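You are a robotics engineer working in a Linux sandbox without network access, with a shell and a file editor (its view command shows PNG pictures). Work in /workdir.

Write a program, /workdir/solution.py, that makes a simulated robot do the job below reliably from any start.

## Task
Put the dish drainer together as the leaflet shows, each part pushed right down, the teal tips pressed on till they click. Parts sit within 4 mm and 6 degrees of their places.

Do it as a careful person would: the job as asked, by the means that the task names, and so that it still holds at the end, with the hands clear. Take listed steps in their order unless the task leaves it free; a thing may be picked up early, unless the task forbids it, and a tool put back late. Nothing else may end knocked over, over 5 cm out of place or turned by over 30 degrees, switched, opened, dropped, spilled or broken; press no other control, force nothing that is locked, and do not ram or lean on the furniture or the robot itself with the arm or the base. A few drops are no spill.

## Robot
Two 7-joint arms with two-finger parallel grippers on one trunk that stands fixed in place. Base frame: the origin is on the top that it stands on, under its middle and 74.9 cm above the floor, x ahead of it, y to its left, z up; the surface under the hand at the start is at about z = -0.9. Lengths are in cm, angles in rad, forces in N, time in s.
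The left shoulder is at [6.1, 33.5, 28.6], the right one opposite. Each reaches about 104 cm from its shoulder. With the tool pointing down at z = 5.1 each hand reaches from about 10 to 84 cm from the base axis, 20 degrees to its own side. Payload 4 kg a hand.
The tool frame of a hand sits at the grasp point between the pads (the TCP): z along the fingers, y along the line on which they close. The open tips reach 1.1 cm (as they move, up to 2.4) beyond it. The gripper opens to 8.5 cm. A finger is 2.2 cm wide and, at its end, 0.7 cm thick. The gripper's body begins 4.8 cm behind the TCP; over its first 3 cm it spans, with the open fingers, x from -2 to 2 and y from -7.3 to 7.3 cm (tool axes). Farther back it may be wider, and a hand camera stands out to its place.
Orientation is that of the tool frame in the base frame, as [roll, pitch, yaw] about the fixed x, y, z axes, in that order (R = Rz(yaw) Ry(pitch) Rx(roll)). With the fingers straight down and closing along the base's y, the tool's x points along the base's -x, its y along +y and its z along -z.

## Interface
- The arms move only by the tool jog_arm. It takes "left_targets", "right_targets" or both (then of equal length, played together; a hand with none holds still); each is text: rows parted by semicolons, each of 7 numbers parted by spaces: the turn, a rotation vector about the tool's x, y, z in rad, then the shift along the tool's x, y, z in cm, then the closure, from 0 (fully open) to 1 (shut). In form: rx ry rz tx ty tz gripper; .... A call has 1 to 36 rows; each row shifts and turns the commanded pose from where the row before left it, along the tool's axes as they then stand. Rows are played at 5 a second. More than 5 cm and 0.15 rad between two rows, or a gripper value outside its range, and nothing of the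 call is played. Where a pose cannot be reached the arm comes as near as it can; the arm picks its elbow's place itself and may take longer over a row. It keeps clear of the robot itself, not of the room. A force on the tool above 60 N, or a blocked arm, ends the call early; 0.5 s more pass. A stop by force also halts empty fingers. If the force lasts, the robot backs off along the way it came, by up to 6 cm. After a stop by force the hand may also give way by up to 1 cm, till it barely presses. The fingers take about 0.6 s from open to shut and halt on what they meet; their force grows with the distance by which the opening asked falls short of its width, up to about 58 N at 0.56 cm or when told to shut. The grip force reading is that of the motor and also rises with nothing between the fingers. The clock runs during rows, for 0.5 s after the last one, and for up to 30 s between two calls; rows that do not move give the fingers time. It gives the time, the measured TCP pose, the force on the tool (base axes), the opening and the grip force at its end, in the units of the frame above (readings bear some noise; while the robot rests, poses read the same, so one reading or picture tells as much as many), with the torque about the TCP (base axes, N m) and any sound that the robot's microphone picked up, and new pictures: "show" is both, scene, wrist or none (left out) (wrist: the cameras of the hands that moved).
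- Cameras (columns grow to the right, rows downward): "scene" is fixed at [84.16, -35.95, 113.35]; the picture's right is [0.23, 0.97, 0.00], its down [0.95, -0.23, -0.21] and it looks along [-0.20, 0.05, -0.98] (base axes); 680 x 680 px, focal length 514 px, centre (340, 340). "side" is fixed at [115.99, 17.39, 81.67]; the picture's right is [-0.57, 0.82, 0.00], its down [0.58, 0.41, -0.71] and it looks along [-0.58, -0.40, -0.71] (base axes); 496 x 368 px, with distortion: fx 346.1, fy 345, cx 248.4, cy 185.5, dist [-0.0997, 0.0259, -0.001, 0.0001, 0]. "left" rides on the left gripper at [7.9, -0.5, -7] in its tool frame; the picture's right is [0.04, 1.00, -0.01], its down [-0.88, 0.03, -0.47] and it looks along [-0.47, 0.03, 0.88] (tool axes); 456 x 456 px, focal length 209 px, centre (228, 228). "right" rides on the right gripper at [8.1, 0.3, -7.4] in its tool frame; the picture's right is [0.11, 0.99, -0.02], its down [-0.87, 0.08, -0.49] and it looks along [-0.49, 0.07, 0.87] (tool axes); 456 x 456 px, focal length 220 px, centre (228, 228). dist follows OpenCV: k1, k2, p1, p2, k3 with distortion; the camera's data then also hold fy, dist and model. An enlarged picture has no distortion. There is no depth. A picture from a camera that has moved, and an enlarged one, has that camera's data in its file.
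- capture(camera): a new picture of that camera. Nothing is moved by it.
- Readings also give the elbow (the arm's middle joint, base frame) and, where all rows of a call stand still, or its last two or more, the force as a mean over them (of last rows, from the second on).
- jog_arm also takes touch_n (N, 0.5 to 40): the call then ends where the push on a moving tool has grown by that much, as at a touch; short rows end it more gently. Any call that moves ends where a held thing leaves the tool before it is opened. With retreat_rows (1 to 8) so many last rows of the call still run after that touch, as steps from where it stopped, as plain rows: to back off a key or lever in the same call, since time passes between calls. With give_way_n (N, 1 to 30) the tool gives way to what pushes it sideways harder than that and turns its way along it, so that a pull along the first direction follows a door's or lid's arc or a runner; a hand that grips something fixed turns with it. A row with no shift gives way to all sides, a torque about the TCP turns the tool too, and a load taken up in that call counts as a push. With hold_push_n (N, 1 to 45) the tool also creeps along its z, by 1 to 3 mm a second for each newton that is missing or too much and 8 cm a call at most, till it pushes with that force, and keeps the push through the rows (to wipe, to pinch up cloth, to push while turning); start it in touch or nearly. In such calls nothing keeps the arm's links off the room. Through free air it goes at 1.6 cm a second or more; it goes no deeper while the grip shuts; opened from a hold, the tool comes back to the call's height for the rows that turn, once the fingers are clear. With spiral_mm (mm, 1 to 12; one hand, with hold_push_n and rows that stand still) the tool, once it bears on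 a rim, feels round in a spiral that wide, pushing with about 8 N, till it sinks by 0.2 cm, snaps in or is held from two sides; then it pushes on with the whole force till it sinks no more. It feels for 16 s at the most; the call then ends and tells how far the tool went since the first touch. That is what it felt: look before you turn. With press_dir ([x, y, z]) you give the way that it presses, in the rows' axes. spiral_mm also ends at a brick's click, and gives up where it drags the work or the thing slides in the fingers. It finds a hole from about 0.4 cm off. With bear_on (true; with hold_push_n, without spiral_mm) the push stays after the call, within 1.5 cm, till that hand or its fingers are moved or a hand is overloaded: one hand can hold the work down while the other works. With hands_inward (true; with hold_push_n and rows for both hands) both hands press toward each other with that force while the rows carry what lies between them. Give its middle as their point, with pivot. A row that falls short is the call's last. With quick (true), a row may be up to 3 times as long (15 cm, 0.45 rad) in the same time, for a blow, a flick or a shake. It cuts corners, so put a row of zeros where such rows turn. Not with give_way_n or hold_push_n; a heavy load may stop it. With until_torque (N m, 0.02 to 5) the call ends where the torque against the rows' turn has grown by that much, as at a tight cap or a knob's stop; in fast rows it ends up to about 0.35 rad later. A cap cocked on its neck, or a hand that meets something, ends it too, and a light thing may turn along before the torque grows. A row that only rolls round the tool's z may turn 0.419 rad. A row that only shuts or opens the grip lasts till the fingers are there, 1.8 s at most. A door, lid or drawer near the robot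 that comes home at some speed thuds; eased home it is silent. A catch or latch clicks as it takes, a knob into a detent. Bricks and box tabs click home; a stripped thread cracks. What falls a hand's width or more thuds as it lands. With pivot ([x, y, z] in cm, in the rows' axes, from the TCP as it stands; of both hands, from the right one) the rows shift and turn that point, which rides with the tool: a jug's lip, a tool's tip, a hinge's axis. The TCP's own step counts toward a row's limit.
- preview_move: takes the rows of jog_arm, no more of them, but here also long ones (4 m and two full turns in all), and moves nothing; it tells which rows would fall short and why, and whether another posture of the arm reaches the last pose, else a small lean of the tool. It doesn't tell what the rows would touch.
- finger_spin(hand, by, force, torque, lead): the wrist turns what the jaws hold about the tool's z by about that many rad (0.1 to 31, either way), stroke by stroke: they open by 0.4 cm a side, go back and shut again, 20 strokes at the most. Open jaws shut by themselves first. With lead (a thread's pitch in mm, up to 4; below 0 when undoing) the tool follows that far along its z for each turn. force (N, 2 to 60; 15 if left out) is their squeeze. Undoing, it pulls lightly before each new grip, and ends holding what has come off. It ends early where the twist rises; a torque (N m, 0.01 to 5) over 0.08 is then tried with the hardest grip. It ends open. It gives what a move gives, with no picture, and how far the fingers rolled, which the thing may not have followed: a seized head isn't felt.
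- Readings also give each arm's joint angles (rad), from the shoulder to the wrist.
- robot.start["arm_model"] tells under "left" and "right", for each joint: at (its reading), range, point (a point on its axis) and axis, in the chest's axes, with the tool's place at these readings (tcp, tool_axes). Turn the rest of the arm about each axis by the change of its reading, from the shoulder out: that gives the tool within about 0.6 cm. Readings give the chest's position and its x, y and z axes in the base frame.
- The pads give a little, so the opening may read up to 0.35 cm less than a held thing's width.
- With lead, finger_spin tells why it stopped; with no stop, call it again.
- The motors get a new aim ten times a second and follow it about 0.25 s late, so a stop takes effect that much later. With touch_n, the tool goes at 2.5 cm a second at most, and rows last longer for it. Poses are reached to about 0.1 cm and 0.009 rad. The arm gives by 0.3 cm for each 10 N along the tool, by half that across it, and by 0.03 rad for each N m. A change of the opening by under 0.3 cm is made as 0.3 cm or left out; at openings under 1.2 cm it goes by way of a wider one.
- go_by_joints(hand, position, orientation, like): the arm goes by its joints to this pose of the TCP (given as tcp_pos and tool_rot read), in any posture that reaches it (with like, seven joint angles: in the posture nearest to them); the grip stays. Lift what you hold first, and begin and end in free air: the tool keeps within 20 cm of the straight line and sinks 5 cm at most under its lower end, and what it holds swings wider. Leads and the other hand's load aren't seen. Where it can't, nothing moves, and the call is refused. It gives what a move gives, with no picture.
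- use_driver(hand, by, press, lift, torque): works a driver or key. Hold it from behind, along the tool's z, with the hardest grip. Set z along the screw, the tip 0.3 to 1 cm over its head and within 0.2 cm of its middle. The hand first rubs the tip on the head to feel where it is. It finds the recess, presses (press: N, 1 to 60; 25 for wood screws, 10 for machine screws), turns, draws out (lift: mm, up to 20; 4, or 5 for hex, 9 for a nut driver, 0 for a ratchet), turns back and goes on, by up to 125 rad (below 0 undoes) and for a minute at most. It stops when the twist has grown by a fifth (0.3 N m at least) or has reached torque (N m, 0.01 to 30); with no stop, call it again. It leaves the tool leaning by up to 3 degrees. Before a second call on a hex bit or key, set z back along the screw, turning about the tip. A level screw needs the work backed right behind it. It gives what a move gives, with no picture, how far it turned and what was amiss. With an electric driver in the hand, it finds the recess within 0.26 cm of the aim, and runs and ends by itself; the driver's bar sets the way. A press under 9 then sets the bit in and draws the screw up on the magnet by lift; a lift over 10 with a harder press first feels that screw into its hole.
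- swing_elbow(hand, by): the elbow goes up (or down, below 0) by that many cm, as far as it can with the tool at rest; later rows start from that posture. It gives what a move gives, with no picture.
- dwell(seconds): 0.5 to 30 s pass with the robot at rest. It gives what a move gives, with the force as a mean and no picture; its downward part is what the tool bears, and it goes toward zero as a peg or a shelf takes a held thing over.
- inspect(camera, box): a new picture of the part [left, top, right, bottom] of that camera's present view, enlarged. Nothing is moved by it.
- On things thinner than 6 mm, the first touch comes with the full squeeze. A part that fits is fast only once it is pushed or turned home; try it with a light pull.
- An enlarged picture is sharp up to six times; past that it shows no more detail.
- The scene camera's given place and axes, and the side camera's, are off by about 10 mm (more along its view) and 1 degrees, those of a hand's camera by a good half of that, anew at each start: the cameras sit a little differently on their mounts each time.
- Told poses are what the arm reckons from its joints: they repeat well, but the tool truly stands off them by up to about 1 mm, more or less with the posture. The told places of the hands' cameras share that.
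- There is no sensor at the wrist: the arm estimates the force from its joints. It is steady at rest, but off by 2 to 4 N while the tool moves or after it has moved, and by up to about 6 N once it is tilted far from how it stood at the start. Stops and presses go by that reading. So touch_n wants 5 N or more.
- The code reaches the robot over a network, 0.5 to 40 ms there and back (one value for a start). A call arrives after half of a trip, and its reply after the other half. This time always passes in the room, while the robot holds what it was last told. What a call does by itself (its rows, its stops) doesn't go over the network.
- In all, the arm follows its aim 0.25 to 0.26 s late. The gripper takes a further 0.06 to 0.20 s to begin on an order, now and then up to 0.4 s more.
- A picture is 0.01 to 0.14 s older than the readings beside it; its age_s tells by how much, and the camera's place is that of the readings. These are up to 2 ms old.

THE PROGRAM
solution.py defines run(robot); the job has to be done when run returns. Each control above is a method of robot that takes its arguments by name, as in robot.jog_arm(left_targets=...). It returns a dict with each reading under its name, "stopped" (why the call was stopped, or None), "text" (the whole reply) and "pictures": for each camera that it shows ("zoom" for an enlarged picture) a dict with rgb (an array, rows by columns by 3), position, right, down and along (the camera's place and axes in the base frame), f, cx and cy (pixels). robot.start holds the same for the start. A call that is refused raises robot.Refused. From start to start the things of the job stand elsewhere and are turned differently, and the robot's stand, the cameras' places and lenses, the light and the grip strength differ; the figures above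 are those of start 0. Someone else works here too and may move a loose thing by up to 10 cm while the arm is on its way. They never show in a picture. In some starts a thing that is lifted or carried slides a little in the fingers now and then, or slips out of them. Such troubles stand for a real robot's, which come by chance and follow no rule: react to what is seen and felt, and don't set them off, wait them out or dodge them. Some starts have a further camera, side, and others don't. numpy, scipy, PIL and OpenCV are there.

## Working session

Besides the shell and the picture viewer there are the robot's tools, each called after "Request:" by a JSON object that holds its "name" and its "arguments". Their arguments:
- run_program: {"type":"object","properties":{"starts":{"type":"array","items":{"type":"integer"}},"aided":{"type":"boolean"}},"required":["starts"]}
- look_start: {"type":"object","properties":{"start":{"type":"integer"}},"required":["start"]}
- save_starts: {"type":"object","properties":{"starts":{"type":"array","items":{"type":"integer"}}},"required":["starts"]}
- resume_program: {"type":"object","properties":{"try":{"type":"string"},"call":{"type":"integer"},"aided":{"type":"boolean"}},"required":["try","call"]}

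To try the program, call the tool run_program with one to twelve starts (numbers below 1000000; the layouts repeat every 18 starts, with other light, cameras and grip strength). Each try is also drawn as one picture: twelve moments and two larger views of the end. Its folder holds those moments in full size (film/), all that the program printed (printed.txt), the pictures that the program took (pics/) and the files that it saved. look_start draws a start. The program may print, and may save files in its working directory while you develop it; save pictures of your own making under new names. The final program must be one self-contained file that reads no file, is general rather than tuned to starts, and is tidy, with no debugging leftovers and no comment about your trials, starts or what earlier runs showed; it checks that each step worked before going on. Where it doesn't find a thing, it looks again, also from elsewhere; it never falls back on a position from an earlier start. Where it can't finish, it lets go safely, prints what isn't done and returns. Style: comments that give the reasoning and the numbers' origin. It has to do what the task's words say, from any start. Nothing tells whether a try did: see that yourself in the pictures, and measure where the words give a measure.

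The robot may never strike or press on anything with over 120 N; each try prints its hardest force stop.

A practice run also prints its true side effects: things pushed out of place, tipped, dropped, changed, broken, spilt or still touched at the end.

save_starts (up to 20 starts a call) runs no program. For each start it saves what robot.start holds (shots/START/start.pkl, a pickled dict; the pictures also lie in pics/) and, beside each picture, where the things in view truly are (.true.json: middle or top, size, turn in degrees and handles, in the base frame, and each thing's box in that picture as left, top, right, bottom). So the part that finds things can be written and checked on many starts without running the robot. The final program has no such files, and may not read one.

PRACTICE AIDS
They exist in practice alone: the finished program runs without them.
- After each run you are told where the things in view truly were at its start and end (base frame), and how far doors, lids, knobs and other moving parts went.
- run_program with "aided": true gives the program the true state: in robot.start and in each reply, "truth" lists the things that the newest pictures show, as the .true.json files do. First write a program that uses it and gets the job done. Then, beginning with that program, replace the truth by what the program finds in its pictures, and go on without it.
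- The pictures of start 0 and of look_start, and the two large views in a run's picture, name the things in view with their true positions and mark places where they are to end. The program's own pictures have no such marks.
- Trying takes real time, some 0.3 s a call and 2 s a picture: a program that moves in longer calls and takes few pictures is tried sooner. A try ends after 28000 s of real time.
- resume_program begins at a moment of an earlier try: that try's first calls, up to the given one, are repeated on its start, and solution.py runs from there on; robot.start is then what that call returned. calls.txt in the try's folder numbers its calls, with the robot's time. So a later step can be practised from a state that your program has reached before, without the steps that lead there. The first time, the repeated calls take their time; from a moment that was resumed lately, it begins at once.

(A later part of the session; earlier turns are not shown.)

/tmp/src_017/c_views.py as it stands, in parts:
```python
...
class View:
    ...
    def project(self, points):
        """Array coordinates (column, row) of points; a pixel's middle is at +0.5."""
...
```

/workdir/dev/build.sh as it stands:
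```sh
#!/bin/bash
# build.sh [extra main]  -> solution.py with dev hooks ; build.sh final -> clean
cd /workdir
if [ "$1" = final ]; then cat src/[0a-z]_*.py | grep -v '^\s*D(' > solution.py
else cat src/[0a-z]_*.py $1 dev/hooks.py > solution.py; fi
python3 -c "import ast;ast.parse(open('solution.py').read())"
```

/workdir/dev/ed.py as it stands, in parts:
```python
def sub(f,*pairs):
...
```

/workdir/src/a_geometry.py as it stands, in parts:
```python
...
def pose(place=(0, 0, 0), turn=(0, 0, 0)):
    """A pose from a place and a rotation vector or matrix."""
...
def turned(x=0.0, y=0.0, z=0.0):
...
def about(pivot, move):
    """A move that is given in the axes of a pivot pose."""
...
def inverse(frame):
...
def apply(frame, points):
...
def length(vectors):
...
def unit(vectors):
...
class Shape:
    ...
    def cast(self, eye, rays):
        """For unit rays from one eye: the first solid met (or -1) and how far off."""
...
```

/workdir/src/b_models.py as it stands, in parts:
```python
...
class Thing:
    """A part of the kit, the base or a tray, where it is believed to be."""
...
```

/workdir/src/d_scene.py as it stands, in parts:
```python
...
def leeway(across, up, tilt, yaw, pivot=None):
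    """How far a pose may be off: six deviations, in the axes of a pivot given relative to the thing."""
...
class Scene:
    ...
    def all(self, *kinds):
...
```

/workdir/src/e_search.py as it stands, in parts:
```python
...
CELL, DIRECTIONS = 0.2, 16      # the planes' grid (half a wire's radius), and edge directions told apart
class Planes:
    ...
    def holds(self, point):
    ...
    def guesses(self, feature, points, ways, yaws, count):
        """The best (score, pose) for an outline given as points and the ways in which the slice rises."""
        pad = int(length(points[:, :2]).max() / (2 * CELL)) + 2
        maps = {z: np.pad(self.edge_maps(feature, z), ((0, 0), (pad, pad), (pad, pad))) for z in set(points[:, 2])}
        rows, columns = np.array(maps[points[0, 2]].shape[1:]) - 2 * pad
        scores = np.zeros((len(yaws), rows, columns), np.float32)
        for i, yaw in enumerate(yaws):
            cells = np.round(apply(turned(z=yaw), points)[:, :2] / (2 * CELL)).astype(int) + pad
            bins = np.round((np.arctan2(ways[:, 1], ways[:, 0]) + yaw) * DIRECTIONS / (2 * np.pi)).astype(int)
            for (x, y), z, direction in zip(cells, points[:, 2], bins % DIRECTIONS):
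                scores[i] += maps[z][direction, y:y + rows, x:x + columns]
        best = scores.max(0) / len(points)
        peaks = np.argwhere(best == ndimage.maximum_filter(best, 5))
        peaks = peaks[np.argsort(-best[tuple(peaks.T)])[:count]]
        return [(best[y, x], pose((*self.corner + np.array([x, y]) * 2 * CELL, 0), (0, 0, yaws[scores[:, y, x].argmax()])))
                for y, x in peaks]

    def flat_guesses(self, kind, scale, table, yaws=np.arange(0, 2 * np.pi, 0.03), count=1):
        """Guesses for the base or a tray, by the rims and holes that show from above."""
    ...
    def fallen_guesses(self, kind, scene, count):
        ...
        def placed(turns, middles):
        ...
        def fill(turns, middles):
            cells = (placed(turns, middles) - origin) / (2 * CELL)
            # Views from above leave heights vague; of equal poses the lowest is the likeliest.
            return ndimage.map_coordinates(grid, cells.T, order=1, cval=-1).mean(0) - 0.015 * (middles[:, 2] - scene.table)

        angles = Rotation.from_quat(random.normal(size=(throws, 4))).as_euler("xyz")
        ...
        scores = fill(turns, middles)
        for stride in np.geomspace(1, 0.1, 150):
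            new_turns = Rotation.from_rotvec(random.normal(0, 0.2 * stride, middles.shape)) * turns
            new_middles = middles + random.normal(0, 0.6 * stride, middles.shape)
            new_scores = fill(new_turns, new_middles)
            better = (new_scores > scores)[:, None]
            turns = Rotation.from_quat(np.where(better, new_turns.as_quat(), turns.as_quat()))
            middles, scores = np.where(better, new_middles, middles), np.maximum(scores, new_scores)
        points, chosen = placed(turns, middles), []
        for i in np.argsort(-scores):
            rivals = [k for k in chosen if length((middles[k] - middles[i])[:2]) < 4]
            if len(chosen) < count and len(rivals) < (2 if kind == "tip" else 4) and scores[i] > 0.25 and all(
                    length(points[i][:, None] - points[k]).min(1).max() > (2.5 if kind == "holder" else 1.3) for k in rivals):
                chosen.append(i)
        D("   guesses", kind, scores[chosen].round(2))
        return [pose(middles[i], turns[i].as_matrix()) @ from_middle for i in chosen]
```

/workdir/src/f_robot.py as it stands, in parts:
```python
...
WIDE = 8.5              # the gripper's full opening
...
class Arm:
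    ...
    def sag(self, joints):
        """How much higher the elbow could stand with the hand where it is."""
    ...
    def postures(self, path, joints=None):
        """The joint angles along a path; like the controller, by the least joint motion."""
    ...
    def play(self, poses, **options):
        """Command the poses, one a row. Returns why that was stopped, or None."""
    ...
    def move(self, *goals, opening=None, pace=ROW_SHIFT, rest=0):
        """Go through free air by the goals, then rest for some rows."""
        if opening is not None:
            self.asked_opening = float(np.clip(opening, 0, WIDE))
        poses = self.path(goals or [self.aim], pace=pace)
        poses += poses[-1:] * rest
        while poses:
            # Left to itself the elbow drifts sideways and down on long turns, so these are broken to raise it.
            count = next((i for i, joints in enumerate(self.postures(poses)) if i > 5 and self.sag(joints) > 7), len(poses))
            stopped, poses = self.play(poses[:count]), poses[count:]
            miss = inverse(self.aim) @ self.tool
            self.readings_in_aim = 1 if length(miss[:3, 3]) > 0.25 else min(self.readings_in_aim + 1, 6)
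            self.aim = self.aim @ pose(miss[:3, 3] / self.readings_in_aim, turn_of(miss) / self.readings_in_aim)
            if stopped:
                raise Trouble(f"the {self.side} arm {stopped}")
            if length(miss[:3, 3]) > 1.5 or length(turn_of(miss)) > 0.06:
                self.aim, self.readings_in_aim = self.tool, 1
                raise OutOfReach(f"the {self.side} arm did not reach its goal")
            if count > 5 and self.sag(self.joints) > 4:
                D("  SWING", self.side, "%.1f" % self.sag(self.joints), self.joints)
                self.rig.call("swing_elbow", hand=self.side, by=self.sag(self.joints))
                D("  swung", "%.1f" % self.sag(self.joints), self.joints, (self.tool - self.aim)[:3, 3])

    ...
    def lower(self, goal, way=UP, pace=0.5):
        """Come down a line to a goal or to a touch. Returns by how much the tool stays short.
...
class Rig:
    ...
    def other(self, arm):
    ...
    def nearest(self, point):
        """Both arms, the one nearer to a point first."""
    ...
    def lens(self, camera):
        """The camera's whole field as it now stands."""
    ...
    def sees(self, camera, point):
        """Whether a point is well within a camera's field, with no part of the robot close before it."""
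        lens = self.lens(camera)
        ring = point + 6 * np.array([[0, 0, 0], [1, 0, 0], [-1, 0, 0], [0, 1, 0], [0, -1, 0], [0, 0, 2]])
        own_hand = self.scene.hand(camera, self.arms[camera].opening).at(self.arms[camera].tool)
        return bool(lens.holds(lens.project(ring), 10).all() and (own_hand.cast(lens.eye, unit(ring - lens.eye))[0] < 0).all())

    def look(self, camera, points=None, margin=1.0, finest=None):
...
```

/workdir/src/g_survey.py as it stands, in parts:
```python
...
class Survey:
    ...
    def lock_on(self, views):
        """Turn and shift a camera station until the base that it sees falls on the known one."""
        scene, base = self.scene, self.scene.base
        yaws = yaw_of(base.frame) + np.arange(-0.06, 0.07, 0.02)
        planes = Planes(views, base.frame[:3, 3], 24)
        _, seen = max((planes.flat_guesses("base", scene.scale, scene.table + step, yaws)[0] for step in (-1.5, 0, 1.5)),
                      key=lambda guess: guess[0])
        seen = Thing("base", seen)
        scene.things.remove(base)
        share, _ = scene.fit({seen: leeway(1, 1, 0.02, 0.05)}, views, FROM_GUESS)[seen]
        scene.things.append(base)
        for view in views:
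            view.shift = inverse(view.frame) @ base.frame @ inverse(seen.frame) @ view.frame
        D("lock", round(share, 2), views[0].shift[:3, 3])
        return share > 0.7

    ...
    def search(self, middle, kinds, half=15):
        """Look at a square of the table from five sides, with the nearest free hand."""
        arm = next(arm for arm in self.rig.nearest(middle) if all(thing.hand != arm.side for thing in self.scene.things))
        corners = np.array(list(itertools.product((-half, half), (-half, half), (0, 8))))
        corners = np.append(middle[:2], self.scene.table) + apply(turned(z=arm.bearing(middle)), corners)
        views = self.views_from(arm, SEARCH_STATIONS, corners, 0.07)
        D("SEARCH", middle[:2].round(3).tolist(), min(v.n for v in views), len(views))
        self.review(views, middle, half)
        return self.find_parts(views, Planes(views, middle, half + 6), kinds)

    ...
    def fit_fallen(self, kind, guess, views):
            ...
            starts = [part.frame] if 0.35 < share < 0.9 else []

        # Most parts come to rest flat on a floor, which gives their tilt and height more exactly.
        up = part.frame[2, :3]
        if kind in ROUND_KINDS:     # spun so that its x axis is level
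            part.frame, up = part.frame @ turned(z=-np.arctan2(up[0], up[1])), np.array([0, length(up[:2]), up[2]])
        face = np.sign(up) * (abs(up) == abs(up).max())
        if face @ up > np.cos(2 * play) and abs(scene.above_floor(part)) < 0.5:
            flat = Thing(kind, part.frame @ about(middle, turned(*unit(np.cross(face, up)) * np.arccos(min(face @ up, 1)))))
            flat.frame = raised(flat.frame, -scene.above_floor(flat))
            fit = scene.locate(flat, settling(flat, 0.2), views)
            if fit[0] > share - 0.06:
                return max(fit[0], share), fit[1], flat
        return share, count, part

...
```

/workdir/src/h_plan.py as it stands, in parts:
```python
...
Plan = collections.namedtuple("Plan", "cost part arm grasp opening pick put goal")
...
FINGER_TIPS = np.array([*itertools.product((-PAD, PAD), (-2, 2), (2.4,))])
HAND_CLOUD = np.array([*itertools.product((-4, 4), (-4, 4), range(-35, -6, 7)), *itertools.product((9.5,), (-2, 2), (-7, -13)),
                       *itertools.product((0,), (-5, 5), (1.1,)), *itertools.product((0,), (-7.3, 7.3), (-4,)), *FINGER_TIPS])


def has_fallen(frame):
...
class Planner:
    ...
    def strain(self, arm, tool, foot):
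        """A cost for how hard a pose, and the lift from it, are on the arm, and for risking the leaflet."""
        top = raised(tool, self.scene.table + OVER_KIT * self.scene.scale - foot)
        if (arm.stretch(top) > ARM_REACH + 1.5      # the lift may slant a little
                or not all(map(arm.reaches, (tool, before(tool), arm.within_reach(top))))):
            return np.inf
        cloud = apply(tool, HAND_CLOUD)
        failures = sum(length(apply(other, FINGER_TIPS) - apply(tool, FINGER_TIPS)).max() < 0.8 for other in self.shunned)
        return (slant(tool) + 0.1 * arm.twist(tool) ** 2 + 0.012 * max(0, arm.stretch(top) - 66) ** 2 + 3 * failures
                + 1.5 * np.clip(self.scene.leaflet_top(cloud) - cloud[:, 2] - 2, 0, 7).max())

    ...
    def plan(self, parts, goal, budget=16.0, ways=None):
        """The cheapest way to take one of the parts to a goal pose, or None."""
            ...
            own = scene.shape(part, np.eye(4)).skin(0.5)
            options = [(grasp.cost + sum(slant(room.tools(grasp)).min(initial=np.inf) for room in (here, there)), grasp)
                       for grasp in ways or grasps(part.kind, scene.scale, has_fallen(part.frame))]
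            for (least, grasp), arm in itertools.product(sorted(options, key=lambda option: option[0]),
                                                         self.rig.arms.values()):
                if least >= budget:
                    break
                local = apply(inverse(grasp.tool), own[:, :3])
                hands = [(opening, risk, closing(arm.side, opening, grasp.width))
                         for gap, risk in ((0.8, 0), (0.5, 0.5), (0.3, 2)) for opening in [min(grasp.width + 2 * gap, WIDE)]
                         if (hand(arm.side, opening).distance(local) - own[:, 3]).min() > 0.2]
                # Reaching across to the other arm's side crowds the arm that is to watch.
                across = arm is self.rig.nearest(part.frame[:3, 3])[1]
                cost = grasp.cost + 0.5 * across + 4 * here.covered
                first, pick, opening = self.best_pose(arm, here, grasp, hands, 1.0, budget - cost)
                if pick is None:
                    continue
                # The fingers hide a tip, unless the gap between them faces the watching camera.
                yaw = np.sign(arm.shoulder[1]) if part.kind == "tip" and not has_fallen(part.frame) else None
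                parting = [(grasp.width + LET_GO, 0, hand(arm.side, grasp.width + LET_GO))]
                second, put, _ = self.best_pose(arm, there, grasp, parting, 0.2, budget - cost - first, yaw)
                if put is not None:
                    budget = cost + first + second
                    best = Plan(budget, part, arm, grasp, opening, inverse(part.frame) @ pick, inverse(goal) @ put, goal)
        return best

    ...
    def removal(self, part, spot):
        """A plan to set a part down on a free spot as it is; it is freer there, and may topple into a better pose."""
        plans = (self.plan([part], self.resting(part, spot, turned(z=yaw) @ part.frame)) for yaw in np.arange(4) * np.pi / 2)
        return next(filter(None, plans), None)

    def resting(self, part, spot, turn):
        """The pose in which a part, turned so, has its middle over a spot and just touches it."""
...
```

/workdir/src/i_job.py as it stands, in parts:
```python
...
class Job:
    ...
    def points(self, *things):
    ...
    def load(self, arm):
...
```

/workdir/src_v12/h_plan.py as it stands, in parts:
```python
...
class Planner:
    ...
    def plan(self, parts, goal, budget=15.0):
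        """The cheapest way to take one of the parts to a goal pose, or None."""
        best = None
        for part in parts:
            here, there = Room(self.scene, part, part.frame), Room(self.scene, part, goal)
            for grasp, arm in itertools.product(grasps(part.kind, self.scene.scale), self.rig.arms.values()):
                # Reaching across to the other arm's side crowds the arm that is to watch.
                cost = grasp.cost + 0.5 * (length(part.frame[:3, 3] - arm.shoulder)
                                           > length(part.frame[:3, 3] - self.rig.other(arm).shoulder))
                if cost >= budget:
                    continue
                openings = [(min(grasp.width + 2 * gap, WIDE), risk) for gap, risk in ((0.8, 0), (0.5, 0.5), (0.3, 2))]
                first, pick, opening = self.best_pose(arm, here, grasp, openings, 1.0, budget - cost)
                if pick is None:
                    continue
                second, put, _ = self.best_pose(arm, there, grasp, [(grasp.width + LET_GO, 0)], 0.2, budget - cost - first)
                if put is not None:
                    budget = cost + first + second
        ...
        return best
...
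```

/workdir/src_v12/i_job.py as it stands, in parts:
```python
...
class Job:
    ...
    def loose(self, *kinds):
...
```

```bash
cd /workdir && cat src/i_job.py | head -c 29000
```

```text
# --------------------------------------------------------------------------
# The job.
# --------------------------------------------------------------------------

# Pushes grow stage by stage (N). Push fits take up to 36 N, but the pads may slip from 18 to
# 30 N on, so the hardest stages are left to pressing on a part's top. A tip is so short that
# slipping pads would cock it: it is only set on its peg, and always clicked home from above.
PUSHES = (12, 20, 26, 31, 37, 44)
LIGHT_PUSH, FIRM, GRIPPED = 12, 20, 31  # to set a tip on; the least for other parts; the most through the pads
HOVER = 0.7                 # the gap at which a held part is lined up with its place
ATTEMPTS = 12               # for each place; a fallen part may take three


class Job:
    """The assembly, from the first look to the last."""

    def __init__(self, robot):
        self.scene = Scene()
        self.rig = Rig(robot, self.scene)
        self.survey, self.planner = Survey(self.rig), Planner(self.rig)
        self.places = self.scene.places
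        self.worker = None      # the arm that is at work while the other watches
        self.held = None        # the plan by which a part is being held
        self.doubt = None       # a spot where things are not as they were believed to be

    # ---- The course of the job

    def assemble(self):
        """Fill the places in their order, until a last look finds every part at home."""
        self.survey.begin()
        for _ in range(3):
            for place in self.places:
                self.fill(place)
            self.look_over()
            if all(place.part for place in self.places):
                return

    def fill(self, place):
        """Keep at a place, through mishaps, until its part is at home."""
        for _ in range(ATTEMPTS):
            if place.part:
                return
            try:
                self.attempt(place)
            except Trouble as trouble:
                print(f"Trying anew, as {trouble}.")
                D("TROUBLE", trouble)
                if isinstance(trouble, OutOfReach):
                    self.worker = None      # so that both arms set out from their home postures
        if not place.part:
            raise Trouble(f"a {place.kind} could not be fitted")

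    def attempt(self, place):
        """Do the next thing that brings a part nearer to its place."""
        scene, retry = self.scene, self.held
        self.recover()
        started = [part for part in scene.loose(place.kind) if place.holds(scene, part.frame, askew=0.7)]
        if started and place.holds(scene, started[0].frame) and not self.held and not place.tamped:
            place.tamped = True     # if that does not help, the part is taken out again
            # A tip that has not clicked stands 2.5 to 4 mm high.
            return self.check(started[0], place, 0.35 if self.tamp(started[0], place) else 0.17)
        if not self.held:
            plan = self.choose(place, started or scene.loose(place.kind))
            self.take(plan, place)
            if not place.holds(scene, plan.goal):
                return self.set_down(plan.goal @ plan.put)
        part, place.tried, place.tamped = self.held.part, True, False
        try:
            home = self.insert(place)
        except Trouble:
            if self.held is retry and self.holding():   # it failed twice in this grasp
                self.planner.shunned.append(retry.goal @ retry.put)
                self.put_aside()
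            raise
        self.let_go()
        return self.check(part, place, 0.2 if home else -1)

    def holding(self):
        """Whether the fingers still have something between them; the thinnest wall is 0.28 cm."""
        return self.held is not None and self.held.arm.opening > 0.15

    def recover(self):
        """Lift the hands clear after a mishap, and find out anew where things are."""
        if self.held and not self.holding():
            D("  DROPPED at", self.held.arm.tool[:3, 3])
            self.doubt = (self.rig.frame_of(self.held.part) @ self.scene.middle(self.held.part.kind))[:3, 3]
            self.scene.things.remove(self.held.part)
            self.held = None
        for arm in self.rig.arms.values():
            try:
                self.lift(arm)
            except OutOfReach:
                self.survey.park(arm)
        if self.doubt is not None:
            spot, self.doubt, self.worker = self.doubt, None, None
            self.survey.recount(spot)
            D("  missing", {kind: self.survey.missing(kind) for kind in KIT if self.survey.missing(kind)})

    def look_over(self):
        """Look at the whole drainer from several sides, and reopen any place whose part is not at home."""
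        scene, self.worker = self.scene, None
        arm = self.rig.nearest(scene.base.frame[:3, 3])[0]
        points = self.points(scene.base, *(place.part for place in self.places))
        views = self.survey.views_from(arm, SEARCH_STATIONS, points, 0.06)
        self.survey.follow_base(views)
        for place in self.places[::-1]:
            part = place.part
            # A tip hides its peg's top, and so tells for both.
            covered = part.kind == "peg" and any(other.on is place and other.part for other in self.places)
            if not covered and self.seating(part, place, views) > 0.35:
                print(f"A {part.kind} is not at home.")
                D("  FINAL", part.kind)
                part.place = place.part = None
                self.doubt = part.frame[:3, 3]

    def finish(self):
        """Put down what is held, take the hands away, and tell what is left to do."""
        steps = [self.put_aside] * self.holding()
        for arm in self.rig.arms.values():
            steps += [functools.partial(self.lift, arm)] * bool(self.scene.things)
            steps += [functools.partial(self.survey.park, arm)]
        for step in steps:
            try:
                step()
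            except Trouble as trouble:
                print(f"While clearing up, {trouble}.")
        left = collections.Counter(place.kind for place in self.places if not place.part)
        print("Not fitted: " + ", ".join(f"{count} x {kind}" for kind, count in left.items()) if left
              else "The dish drainer is put together.")

    # ---- Getting about

    def points(self, *things):
        return np.concatenate([self.scene.shape(thing, self.rig.frame_of(thing)).corners() for thing in things])

    def load(self, arm):
        return self.held.part if self.held and self.held.arm is arm else None

    def lift(self, arm):
        """Go straight up till hand and load are clear, slowly at first to leave a socket."""
        rise = (self.planner.lifted(arm.aim, self.load(arm)) - arm.aim)[2, 3]
        if rise > 0.5:
            arm.move(raised(arm.aim, min(rise, 2.5)), pace=0.8)
        if rise > 2.5:
            arm.move(arm.within_reach(raised(arm.aim, rise - 2.5)), pace=2.5)

    def carry(self, arm, tool):
        """Take the load, just clear of everything, to above a tool pose."""
        self.lift(arm)
        height = arm.aim[2, 3]      # it turns with the hand upright, which keeps the joints off their ends
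        path = arm.path([upright(arm.aim, height), upright(tool, height), raised(tool, height - tool[2, 3])], pace=3)
        arm.move(*(arm.within_reach(self.planner.lifted(step, self.load(arm))) for step in path), pace=3.5, rest=1)

    def engage(self, plan, place):
        """Make a plan's arm the worker, and send the other to where it is out of the way and can watch."""
        watcher = self.rig.other(plan.arm)
        if plan.arm is not self.worker:
            self.survey.park(watcher)
            self.survey.park(plan.arm)
            self.worker = plan.arm
        if self.held or place.holds(self.scene, plan.goal):
            self.post_watcher(plan, place, self.planner.lifted(self.rig.frame_of(plan.part) @ plan.pick))
        else:
            self.survey.park(watcher)

    def post_watcher(self, plan, place, *by_way_of):
        """Have the other arm look at a place, clear of the worker's way there."""
        watcher = self.rig.other(plan.arm)
        home, up = place.frame(self.scene), pose((place.depth * self.scene.scale + HOVER) * UP)
        tool = self.home_tool(place) if self.held else home @ plan.put
        lookout = self.planner.lookout(watcher, plan.part, up @ home, [*by_way_of, up @ tool])
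        if length((lookout - watcher.aim)[:3, 3]) > 1:
            D("  lookout", len(by_way_of), lookout[:3, 3])
            watcher.travel(lookout, OVER_LEAFLET, opening=WIDE)

    def reach_for(self, arm, tool):
        """Bring the wide open hand to above a pose; from afar, over the leaflet."""
        arm.asked_opening = WIDE
        if arm.aim[2, 3] > OVER_LEAFLET - 3:
            arm.travel(arm.within_reach(self.planner.lifted(tool)), OVER_LEAFLET)
        else:
            self.carry(arm, tool)

    # ---- Taking a part

    def plans(self, goal, parts):
        """Ways to get on with one of the parts, ever less welcome; None for each that is not possible."""
        scene, direct = self.scene, self.planner.plan(parts, goal)
        if direct and direct.cost < AWKWARD:
            yield direct
        self.worker, spot = None, functools.cache(self.survey.free_spot)
        for rank, part in itertools.product((0, 1), parts):
            D("  RELAY", rank)
            relay = self.planner.relay(part, goal, spot(self.rig.nearest(scene.centre(part))[rank]))
            if relay:   # it is of no use if taking the part is the awkward bit
                yield direct if direct and direct.cost < relay.cost + 3 else relay
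        yield direct
        in_the_way = [other for part in parts for other in scene.loose() if other not in parts
                      and scene.shape(part).distance(scene.balls([other], 1)[:, :3]).min() < 2.5]
        for part in parts + in_the_way:
            D("  REMOVAL", part.kind)
            yield self.planner.removal(part, spot(self.rig.nearest(scene.centre(part))[0]))

    def choose(self, place, parts):
        """Plan to take one of the parts to its place or, failing that, something to a free spot first."""
        plan = next(filter(None, self.plans(place.frame(self.scene), parts)), None)
        if not plan:
            self.doubt = (parts[0] if parts else self.scene.base).frame[:3, 3]
            raise Trouble(f"no {place.kind} was found that can be taken")
        D("=== PLAN", self.places.index(place), plan.part.kind, plan.arm.side, "cost %.1f" % plan.cost, "at", plan.part.frame[:3, 3], "lean %.2f %.2f" % tuple(np.arccos(np.clip([-(plan.part.frame @ plan.pick)[2, 2], -(plan.goal @ plan.put)[2, 2]], -1, 1))), "open %.1f" % plan.opening, plan.grasp.contact)
        return plan

    def take(self, plan, place):
        """Look at a part from above and again from close by, since it may be moved meanwhile, and grip it."""
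        scene, arm, part = self.scene, plan.arm, plan.part
        self.engage(plan, place)
        self.doubt = scene.centre(part)
        self.planner.shunned.append(part.frame @ plan.pick)     # until it has worked
        self.reach_for(arm, before(part.frame @ plan.pick))
        views = self.rig.look(arm.side, self.points(part), 2)
        self.verify(part, views, views)
        if not self.survey.fresh:
            self.verify_neighbours(part, arm)
        near = before(part.frame @ plan.pick)
        arm.move(arm.within_reach(self.planner.lifted(near)), opening=plan.opening, rest=2)
        if arm.lower(near) < 0.4:
            latest = self.rig.look(arm.side, self.points(part), 2)
            self.verify(part, latest + views, latest)
        tool, self.survey.fresh = part.frame @ plan.pick, False
        if (length((arm.tool - near)[:3, 3]) > 0.5 or arm.lower(before(tool, 0)) > 0.4
                or arm.lower(tool, -tool[:3, 2]) > 0.3):
            raise Trouble(f"the hand met something on its way down to the {part.kind}")
        if has_fallen(part.frame):      # every tenth of a millimetre counts here, so feel for the floor
            arm.lower(raised(tool, -0.35), pace=0.15)
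        else:
            arm.settle(tool)
        arm.grip(0)
        D("gripped", arm.opening, "of %.2f" % plan.grasp.width, arm.reading("force"), (inverse(tool) @ arm.tool)[:3, 3])
        if abs(arm.opening - plan.grasp.width) > 0.25:
            arm.grip(plan.opening)
            arm.move(before(tool, 0), pace=1)
            raise Trouble(f"the fingers missed the {part.kind}")
        # The fingers draw the part onto their middle; along the pads it stays where it was.
        part.frame = pose((inverse(arm.tool) @ tool)[:3, 3] * [1, 0, 1]) @ inverse(plan.pick)
        part.hand, self.held, self.doubt = arm.side, plan, None
        self.planner.shunned.pop()

    def verify(self, part, views, latest):
        """Refine a loose part's pose; one view tells little along its line of sight, so it may only move a little."""
        last = part.frame
        self.scene.fit({part: settling(part, 0.03, 0.003, 0.002, 0.01)}, views, [0.4] + FROM_NEAR)
        share, count = self.scene.match(part, latest)
        D("pre-grasp", round(share, 2), count, (part.frame - last)[:3, 3], turn_of(part.frame @ inverse(last)))
        # A glint can take half of the edges from one view, so it only overrules a search if it shows next to none.
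        gone = count >= 15 and share < (0.3 if self.survey.fresh else FOUND)
        if gone and self.survey.fresh:
            self.scene.things.remove(part)
        if gone or length(((part.frame - last) @ self.scene.middle(part.kind))[:3, 3]) > 0.7:
            raise Trouble(f"the {part.kind} is no longer where it was")

    def verify_neighbours(self, part, arm):
        """See that the parts among which the hand is to go down still stand where the plan took them to be."""
        scene = self.scene
        around = [other for other in scene.loose() if other is not part and length((other.frame - part.frame)[:2, 3]) < 14]
        views = self.rig.look(arm.side, self.points(*around), 2) if around else []
        for other in around:
            last = other.frame
            share, count = scene.fit({other: settling(other, 0.03)}, views, [0.4] + FROM_NEAR[:2])[other]
            other.frame = last
            if count >= 40 and share < 0.4:
                raise Trouble(f"a {other.kind} near the {part.kind} has been moved")

    # ---- Fitting a held part

    def insert(self, place):
        """Put the held part into its place and push. Returns whether that seemed to take it home."""
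        scene, plan = self.scene, self.held
        arm, height, is_tip = plan.arm, place.depth * scene.scale + HOVER, place.kind == "tip"
        if arm is not self.worker:
            self.engage(plan, place)
        for _ in range(3):      # the base may be moved while the arm is on its way
            home = place.frame(scene)
            self.carry(arm, home @ plan.put)
            self.post_watcher(plan, place)
            self.watch_base()
            if length((place.frame(scene) - home)[:3, 3]) < 1:
                break
        self.sight(place)
        for aside in [(0, 0), (0, 0), (0.15, 0), (-0.15, 0), (0, 0.12), (0, -0.12)]:
            for _ in range(3):
                arm.move(raised(self.home_tool(place), height), pace=1.5, rest=1)
                self.sight(place)
                if length((self.home_tool(place) - arm.tool)[:2, 3]) < 0.25:
                    break
            home = pose((*aside, 0)) @ self.home_tool(place)
            arm.move(raised(home, height))
            clicks = self.rig.clicks
            short = self.press(arm, home, place, LIGHT_PUSH if is_tip else GRIPPED)
            # A tip rests on its peg until it clicks; the other parts have to be well past their mouths.
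            if short < height - HOVER + (0.2 if is_tip else -0.5):
                return not is_tip or self.rig.clicks > clicks
            D("  RETRY")
            arm.move(raised(home, height), pace=0.5)
        raise Trouble(f"the {place.kind} does not go in")

    def both_views(self, points, finest=None):
        """Pictures from both hands. The worker's comes first, so that fits go by its reckoning."""
        return [view for arm in (self.worker, self.rig.other(self.worker))
                for view in self.rig.look(arm.side, points, 3, finest)]

    def watch_base(self):
        """Follow the base with both cameras; if it is not at its place, over their whole fields."""
        if not (self.survey.follow_base(self.both_views(self.points(self.scene.base)))
                or self.survey.follow_base(self.both_views(None, finest=0.13))):
            self.doubt = self.scene.base.frame[:3, 3]
            raise Trouble("the base is no longer where it was")

    def home_tool(self, place):
        """The tool pose that has the held part at home."""
        part = self.held.part
        return place.frame(self.scene, self.rig.frame_of(part)) @ inverse(part.frame)

    def sight(self, place):
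        """Measure the part in the hand and its place in the same two pictures, so that most errors cancel."""
        scene, part, host = self.scene, self.held.part, place.host(self.scene)
        points = np.r_[self.points(part), [raised(place.frame(scene), place.depth - 2)[:3, 3]]]
        views = self.both_views(points)
        contact, believed = pose(self.held.grasp.contact), part.frame

        def play(slide, swivel):    # between flat pads a part can only slide and swivel
            return np.array([slide, 0.03, slide, 0.02, swivel, 0.01]), inverse(part.frame) @ contact

        def fit_all(reaches, hunt=()):
            free = {host: leeway(0.2, 0.05, 0.02, 0.02), scene.base: leeway(0.3, 0.05, 1e-4, 0.01), part: play(0.2, 0.06)}
            return scene.fit(free, views, reaches, sway=0.1, hunt=hunt)

        result = fit_all([0.4] + FROM_NEAR, [part])
        # It may have slid by more than a fit can follow. So it is tried all over the pads, and
        # another pose wins if it shows clearly more edges.
        fits = [(evidence(*result[part]) + 3 + 0.05 * result[part][1], part.frame)]
        for x, z, swivel in itertools.product((-1, 0, 1), (-1.6, -0.8, 0, 0.8), (-0.17, 0.17)):
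            part.frame = about(contact, pose((x, 0, z), (0, swivel, 0))) @ believed
            fits.append((evidence(*scene.fit({part: play(0.35, 0.12)}, views, [0.2], hunt=[part])[part]), part.frame))
        part.frame = max(fits, key=lambda fit: fit[0])[1]
        if part.frame is not fits[0][1]:
            D("  SLID", result[part], fits[0][0], max(fit[0] for fit in fits))
            result = fit_all(FROM_NEAR)
        D("  sight", len(views), self.worker.opening, *["%s %.2f/%d" % (t.kind, *result[t]) for t in result], (inverse(contact) @ part.frame @ inverse(believed) @ contact)[:3, 3].round(2), turn_of(part.frame @ inverse(believed)))
        if result[host][0] < FOUND:
            self.doubt = host.frame[:3, 3]
            raise Trouble(f"the {host.kind} is not seen where it was")
        if result[part][0] < FOUND:
            part.frame = believed
            raise Trouble(f"the {part.kind} is not seen in the hand")

    def press(self, arm, home, place, most):
        """Come down to a touch and push ever harder, till a click or till the part is home.

        Returns how far the tool stays above the home pose.
        """
        clicks = self.rig.clicks
        short = arm.lower(raised(home, -1.5), pace=0.3) - 1.5
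        slipping = min(short, 0) - (0.2 if place.kind == "tip" else 0.5)
        D("  touch %.2f" % short, (arm.tool - home)[:3, 3], arm.reading("force"))
        for force in (force for force in PUSHES if force <= most):
            last = np.inf
            while slipping < short < last - 0.25 and not (place.kind == "tip" and self.rig.clicks > clicks):
                arm.bear(force)
                last, short = short, (arm.tool - home)[2, 3]
                D("  push", force, (arm.tool - home)[:3, 3], arm.reading("force"), arm.opening)
            if place.kind != "tip" and self.held and force >= FIRM and short < 0.3:
                break
        if arm.push:
            arm.bear(0)
        if self.held and not self.holding():
            raise Trouble(f"the {place.kind} has left the fingers")
        return short

    def let_go(self):
        """Open the fingers a little and draw them back along themselves."""
        arm, part = self.held.arm, self.held.part
        part.frame, part.hand = self.rig.frame_of(part), None
        arm.grip(max(self.held.grasp.width, arm.opening) + LET_GO)
        self.held, self.doubt = None, part.frame[:3, 3]     # until it has been seen there
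        arm.move(before(arm.aim, 0), before(arm.aim, 1.3), pace=1.1)
        arm.move(arm.within_reach(raised(self.planner.lifted(arm.aim), 2.5)), pace=3)
        arm.grip(WIDE)

    def tamp(self, part, place):
        """Press a part that is not fully home on its top with the finger tips. Returns as insert does."""
        scene = self.scene
        opening = 4.6 * scene.scale if part.kind == "holder" else 0     # one finger on each long wall
        top = pointing_down((0, 0, HEIGHT[part.kind] * scene.scale + finger_reach(opening) + 0.3), np.pi / 2)
        plan = self.planner.plan([part], place.frame(scene), ways=[Grasp(0, top, UP, opening)])
        D("=== TAMP", self.places.index(place), part.kind, plan and plan.arm.side)
        if not plan:
            raise Trouble(f"the top of the {part.kind} cannot be reached")
        self.engage(plan, place)
        self.reach_for(plan.arm, plan.goal @ plan.put)
        self.post_watcher(plan, place)
        self.check(part, place, -1)
        home = raised(place.frame(scene) @ plan.put, -0.3)
        plan.arm.move(self.planner.lifted(home), opening=opening, rest=4)
        clicks = self.rig.clicks
        self.press(plan.arm, home, place, max(PUSHES))
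        plan.arm.move(raised(self.planner.lifted(home), 2.5), pace=2)
        plan.arm.grip(WIDE)
        return place.kind != "tip" or self.rig.clicks > clicks

    def seating(self, part, place, views):
        """How high a part stands in its place; infinitely, if it is not seen there."""
        scene = self.scene
        share = self.survey.fit_seated(part, place, views)[0]
        D("  CHECK %.2f" % share, 0, (inverse(place.frame(scene, part.frame)) @ part.frame @ scene.middle(part.kind) - scene.middle(part.kind))[:3, 3], "tilt %.3f" % tilt_of(part.frame), part.kind, "base", scene.base.frame[:3, 3])
        # Half of the divider's edges are lost against the holder's dark inside.
        seen = share > FOUND * (0.5 if part.kind == "divider" else 1) and place.holds(scene, part.frame)
        return (part.frame - place.frame(scene))[2, 3] if seen else np.inf

    def check(self, part, place, allowed):
        """See that a part stands in its place, and count it as fitted if it is no higher than allowed."""
        scene = self.scene
        high = np.clip((part.frame - place.frame(scene))[2, 3], 0, place.depth)
        self.watch_base()
        part.frame = raised(place.frame(scene, part.frame), high)
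        high = self.seating(part, place, self.both_views(self.points(part)))
        if high == np.inf:
            self.doubt = part.frame[:3, 3]
            raise Trouble(f"the {part.kind} does not stand in its place")
        self.doubt = None
        if high < allowed:
            part.frame, part.place, place.part = place.frame(scene, part.frame), place, part

    # ---- Putting a part down

    def set_down(self, tool):
        """Lower the held part onto the table, where the tool has about this pose, and let go."""
        arm = self.held.arm
        self.carry(arm, tool)
        short = arm.lower(raised(tool, 1))
        if short < 0.3:
            short = arm.lower(raised(tool, -1.5), pace=0.15) - 1.5
        D("  set down", short)
        arm.move(raised(arm.aim, 0.2), pace=0.2)    # takes the touch's push off
        self.let_go()

    def put_aside(self):
        """Put the held part on a free spot just as it is held, to take it afresh or to give up."""
        plan, self.worker = self.held, None
        self.lift(plan.arm)
        spot = self.survey.free_spot(plan.arm)
        turn = pointing_down(spot, plan.arm.bearing(spot)) @ plan.part.frame
        self.set_down(plan.arm.within_reach(self.planner.resting(plan.part, spot, turn) @ inverse(plan.part.frame)))


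def run(robot):
    """Do the job; however it ends, leave the hands empty and clear, and tell what is not done."""
    job = Job(robot)
    try:
        job.assemble()
    except Trouble as trouble:
        print(f"Giving up, as {trouble}.")
    finally:
        job.finish()
```

```bash
cd /workdir/dev && cat ed.py | head -30 && cat > /tmp/wrap.py <<'EOF'
from ed import sub
sub("src/e_search.py", """        return [(best[y, x], pose((*self.corner + np.array([x, y]) * 2 * CELL, 0), (0, 0, yaws[scores[:, y, x].argmax()])))
                for y, x in peaks]""",
"""        spots = self.corner + peaks[:, ::-1] * 2 * CELL
        return [(best[y, x], pose((*spot, 0), (0, 0, yaws[scores[:, y, x].argmax()])))
                for (y, x), spot in zip(peaks, spots)]""")
sub("src/e_search.py", """            cells = (placed(turns, middles) - origin) / (2 * CELL)
            # Views from above leave heights vague; of equal poses the lowest is the likeliest.
            return ndimage.map_coordinates(grid, cells.T, order=1, cval=-1).mean(0) - 0.015 * (middles[:, 2] - scene.table)""",
"""            cells = (placed(turns, middles) - origin) / (2 * CELL)
            filled = ndimage.map_coordinates(grid, cells.T, order=1, cval=-1).mean(0)
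            # Views from above leave heights vague; of equal poses the lowest is the likeliest.
            return filled - 0.015 * (middles[:, 2] - scene.table)""")
sub("src/e_search.py", """        points, chosen = placed(turns, middles), []
        for i in np.argsort(-scores):
            rivals = [k for k in chosen if length((middles[k] - middles[i])[:2]) < 4]
            if len(chosen) < count and len(rivals) < (2 if kind == "tip" else 4) and scores[i] > 0.25 and all(
                    length(points[i][:, None] - points[k]).min(1).max() > (2.5 if kind == "holder" else 1.3) for k in rivals):
                chosen.append(i)""",
"""        points, chosen, apart = placed(turns, middles), [], 2.5 if kind == "holder" else 1.3
        for i in np.argsort(-scores):
            rivals = [k for k in chosen if length((middles[k] - middles[i])[:2]) < 4]
            if (len(chosen) < count and len(rivals) < (2 if kind == "tip" else 4) and scores[i] > 0.25
                    and all(length(points[i][:, None] - points[k]).min(1).max() > apart for k in rivals)):
                chosen.append(i)""")
sub("src/f_robot.py", """            count = next((i for i, joints in enumerate(self.postures(poses)) if i > 5 and self.sag(joints) > 7), len(poses))
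""", """            sags = map(self.sag, self.postures(poses))
            count = next((i for i, sag in enumerate(sags) if i > 5 and sag > 7), len(poses))
""")
sub("src/f_robot.py", """        return bool(lens.holds(lens.project(ring), 10).all() and (own_hand.cast(lens.eye, unit(ring - lens.eye))[0] < 0).all())
""", """        hidden = own_hand.cast(lens.eye, unit(ring - lens.eye))[0] >= 0
        return bool(lens.holds(lens.project(ring), 10).all() and not hidden.any())
""")
sub("src/g_survey.py", """        _, seen = max((planes.flat_guesses("base", scene.scale, scene.table + step, yaws)[0] for step in (-1.5, 0, 1.5)),
                      key=lambda guess: guess[0])
        seen = Thing("base", seen)
""", """        guesses = [planes.flat_guesses("base", scene.scale, scene.table + step, yaws)[0] for step in (-1.5, 0, 1.5)]
        seen = Thing("base", max(guesses, key=lambda guess: guess[0])[1])
""")
sub("src/g_survey.py", """        arm = next(arm for arm in self.rig.nearest(middle) if all(thing.hand != arm.side for thing in self.scene.things))
""", """        busy = {thing.hand for thing in self.scene.things}
        arm = next(arm for arm in self.rig.nearest(middle) if arm.side not in busy)
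""")
sub("src/g_survey.py", """            flat = Thing(kind, part.frame @ about(middle, turned(*unit(np.cross(face, up)) * np.arccos(min(face @ up, 1)))))
""", """            levelling = turned(*unit(np.cross(face, up)) * np.arccos(min(face @ up, 1)))
            flat = Thing(kind, part.frame @ about(middle, levelling))
""")
sub("src/h_plan.py", """HAND_CLOUD = np.array([*itertools.product((-4, 4), (-4, 4), range(-35, -6, 7)), *itertools.product((9.5,), (-2, 2), (-7, -13)),
                       *itertools.product((0,), (-5, 5), (1.1,)), *itertools.product((0,), (-7.3, 7.3), (-4,)), *FINGER_TIPS])
""", """HAND_CLOUD = np.array([*itertools.product((-4, 4), (-4, 4), range(-35, -6, 7)),
                       *itertools.product((9.5,), (-2, 2), (-7, -13)),
                       (0, -7.3, -4), (0, 7.3, -4), (0, -5, 1.1), (0, 5, 1.1), *FINGER_TIPS])
""")
sub("src/h_plan.py", """        cloud = apply(tool, HAND_CLOUD)
        failures = sum(length(apply(other, FINGER_TIPS) - apply(tool, FINGER_TIPS)).max() < 0.8 for other in self.shunned)
""", """        cloud, tips = apply(tool, HAND_CLOUD), apply(tool, FINGER_TIPS)
        failures = sum(length(apply(other, FINGER_TIPS) - tips).max() < 0.8 for other in self.shunned)
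""")
sub("src/h_plan.py", """                hands = [(opening, risk, closing(arm.side, opening, grasp.width))
                         for gap, risk in ((0.8, 0), (0.5, 0.5), (0.3, 2)) for opening in [min(grasp.width + 2 * gap, WIDE)]
                         if""", """                openings = [(min(grasp.width + 2 * gap, WIDE), risk) for gap, risk in ((0.8, 0), (0.5, 0.5), (0.3, 2))]
                hands = [(opening, risk, closing(arm.side, opening, grasp.width)) for opening, risk in openings
                         if""")
sub("src/h_plan.py", """                    budget = cost + first + second
                    best = Plan(budget, part, arm, grasp, opening, inverse(part.frame) @ pick, inverse(goal) @ put, goal)
""", """                    budget, pick, put = cost + first + second, inverse(part.frame) @ pick, inverse(goal) @ put
                    best = Plan(budget, part, arm, grasp, opening, pick, put, goal)
""")
sub("src/h_plan.py", """        plans = (self.plan([part], self.resting(part, spot, turned(z=yaw) @ part.frame)) for yaw in np.arange(4) * np.pi / 2)
        return next(filter(None, plans), None)
""", """        stops = (self.resting(part, spot, turned(z=yaw) @ part.frame) for yaw in np.arange(4) * np.pi / 2)
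        return next(filter(None, (self.plan([part], stop) for stop in stops)), None)
""")
sub("src/i_job.py", """        around = [other for other in scene.loose() if other is not part and length((other.frame - part.frame)[:2, 3]) < 14]
""", """        around = [other for other in scene.loose()
                  if other is not part and length((other.frame - part.frame)[:2, 3]) < 14]
""")
sub("src/i_job.py", """            free = {host: leeway(0.2, 0.05, 0.02, 0.02), scene.base: leeway(0.3, 0.05, 1e-4, 0.01), part: play(0.2, 0.06)}
""", """            free = {host: leeway(0.2, 0.05, 0.02, 0.02), scene.base: leeway(0.3, 0.05, 1e-4, 0.01),
                    part: play(0.2, 0.06)}
""")
EOF
PYTHONPATH=. python3 /tmp/wrap.py && cd .. && python3 dev/lint.py | head && bash dev/build.sh && cd dev && (timeout 400 python3 t3.py 016_start18 2>&1 | tail -8 | cut -c1-200 & timeout 400 python3 t4.py 0 2>&1 | tail -8 | cut -c1-200; wait)
```

```text
def sub(f,*pairs):
    f='/workdir/'+f; s=open(f).read()
    for a,b in pairs:
        assert s.count(a)==1,(f,a,s.count(a)); s=s.replace(a,b)
    open(f,'w').write(s)
def between(f,a,b,new):
    f='/workdir/'+f; s=open(f).read(); assert s.count(a)==1,(a,s.count(a)); i=s.index(a); j=s.index(b,i+len(a)) if b else len(s)
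    open(f,'w').write(s[:i]+new+s[j:])Traceback (most recent call last):
  File "/tmp/wrap.py", line 2, in <module>
    sub("src/e_search.py", """        return [(best[y, x], pose((*self.corner + np.array([x, y]) * 2 * CELL, 0), (0, 0, yaws[scores[:, y, x].argmax()])))
    ~~~^^^^^^^^^^^^^^^^^^^^^^^^^^^^^^^^^^^^^^^^^^^^^^^^^^^^^^^^^^^^^^^^^^^^^^^^^^^^^^^^^^^^^^^^^^^^^^^^^^^^^^^^^^^^^^^^^^^^^^^^^^^^^^^^^^^^^^^^^^^^^^^^^^
                    for y, x in peaks]""",
                    ^^^^^^^^^^^^^^^^^^^^^^
    """        spots = self.corner + peaks[:, ::-1] * 2 * CELL
    ^^^^^^^^^^^^^^^^^^^^^^^^^^^^^^^^^^^^^^^^^^^^^^^^^^^^^^^^^^
            return [(best[y, x], pose((*spot, 0), (0, 0, yaws[scores[:, y, x].argmax()])))
            ^^^^^^^^^^^^^^^^^^^^^^^^^^^^^^^^^^^^^^^^^^^^^^^^^^^^^^^^^^^^^^^^^^^^^^^^^^^^^^
                    for (y, x), spot in zip(peaks, spots)]""")
                    ^^^^^^^^^^^^^^^^^^^^^^^^^^^^^^^^^^^^^^^^^^
  File "/workdir/dev/ed.py", line 3, in sub
    for a,b in pairs:
        ^^^
ValueError: too many values to unpack (expected 2)
```

```bash
cd /workdir/dev && sed -i 's/^from ed import sub/from ed import sub as sub0\ndef sub(f,a,b): sub0(f,(a,b))/' /tmp/wrap.py && PYTHONPATH=. python3 /tmp/wrap.py && cd .. && python3 dev/lint.py | head && bash dev/build.sh && cd dev && (timeout 400 python3 t3.py 016_start18 2>&1 | tail -8 | cut -c1-200 & timeout 400 python3 t4.py 0 2>&1 | tail -8 | cut -c1-200; wait)
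```

```text
0 r0.0 r1.0/9 r2.0/9 | r0.1 r0.1 r0.1 | l0.3 | r3.6/36 | r0.0 r0.1 r0.4/9 r0.7/9 | r0.6/9 r0.7 r1.0/9 3s
[array([0., 0., 0.]), array([ 0.02,  0.04, -0.05]), array([ 0.01, -0.07, -0.  ]), array([ 0.02,  0.01, -0.02]), array([-0.1 , -0.08, -0.12])]
[array([0., 0., 0.]), array([ 0.01,  0.03, -0.07]), array([ 0.07, -0.  , -0.04]), array([-0.02, -0.  , -0.03]), array([-0.04, -0.03, -0.08])]
016_start18 [('hold', 0.97), ('divi', 0.94), ('peg', 0.88), ('peg', 0.89), ('peg', 0.86), ('peg', 0.82), ('tip', 0.93), ('tip', 1.0), ('tip', 0.99), ('tip', 1.0), ('tall', 0.95), ('tall', 0.94), ('tal
```

Request:
{"name": "save_starts", "arguments": {"starts": [123457,654321,777777,999998,314159,271828]}}

```text
shots/123457: start.pkl, pics/000_scene.true.json, pics/000_right.true.json, pics/000_left.true.json, pics/000_side.true.json
shots/654321: start.pkl, pics/000_scene.true.json, pics/000_right.true.json, pics/000_left.true.json, pics/000_side.true.json
shots/777777: start.pkl, pics/000_scene.true.json, pics/000_right.true.json, pics/000_left.true.json, pics/000_side.true.json
start 999998: the simulator could not run this start; take another
shots/314159: start.pkl, pics/000_scene.true.json, pics/000_right.true.json, pics/000_left.true.json, pics/000_side.true.json
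shots/271828: start.pkl, pics/000_scene.true.json, pics/000_right.true.json, pics/000_left.true.json, pics/000_side.true.json
```

```bash
cd /workdir && python3 - <<'EOF'
import cv2, numpy as np, json
ims=[]
for s in [123457,654321,777777,314159,271828,0]:
    im=cv2.imread(f'shots/{s}/pics/000_scene.png')
    t=json.load(open(f'shots/{s}/pics/000_scene.true.json'))
    things=t if isinstance(t,list) else t.get('things',t)
    b=None
    for th in things:
        if 'leaf' in json.dumps(th).lower(): b=th
    print(s, im.shape, str(b)[:200])
    ims.append(im)
m=np.vstack([np.hstack(ims[:3]),np.hstack(ims[3:])])
cv2.imwrite('/tmp/m.png',m)
EOF
```

```text
123457 (680, 680, 3) None
654321 (680, 680, 3) None
777777 (680, 680, 3) None
314159 (680, 680, 3) None
271828 (680, 680, 3) None
0 (680, 680, 3) None
```

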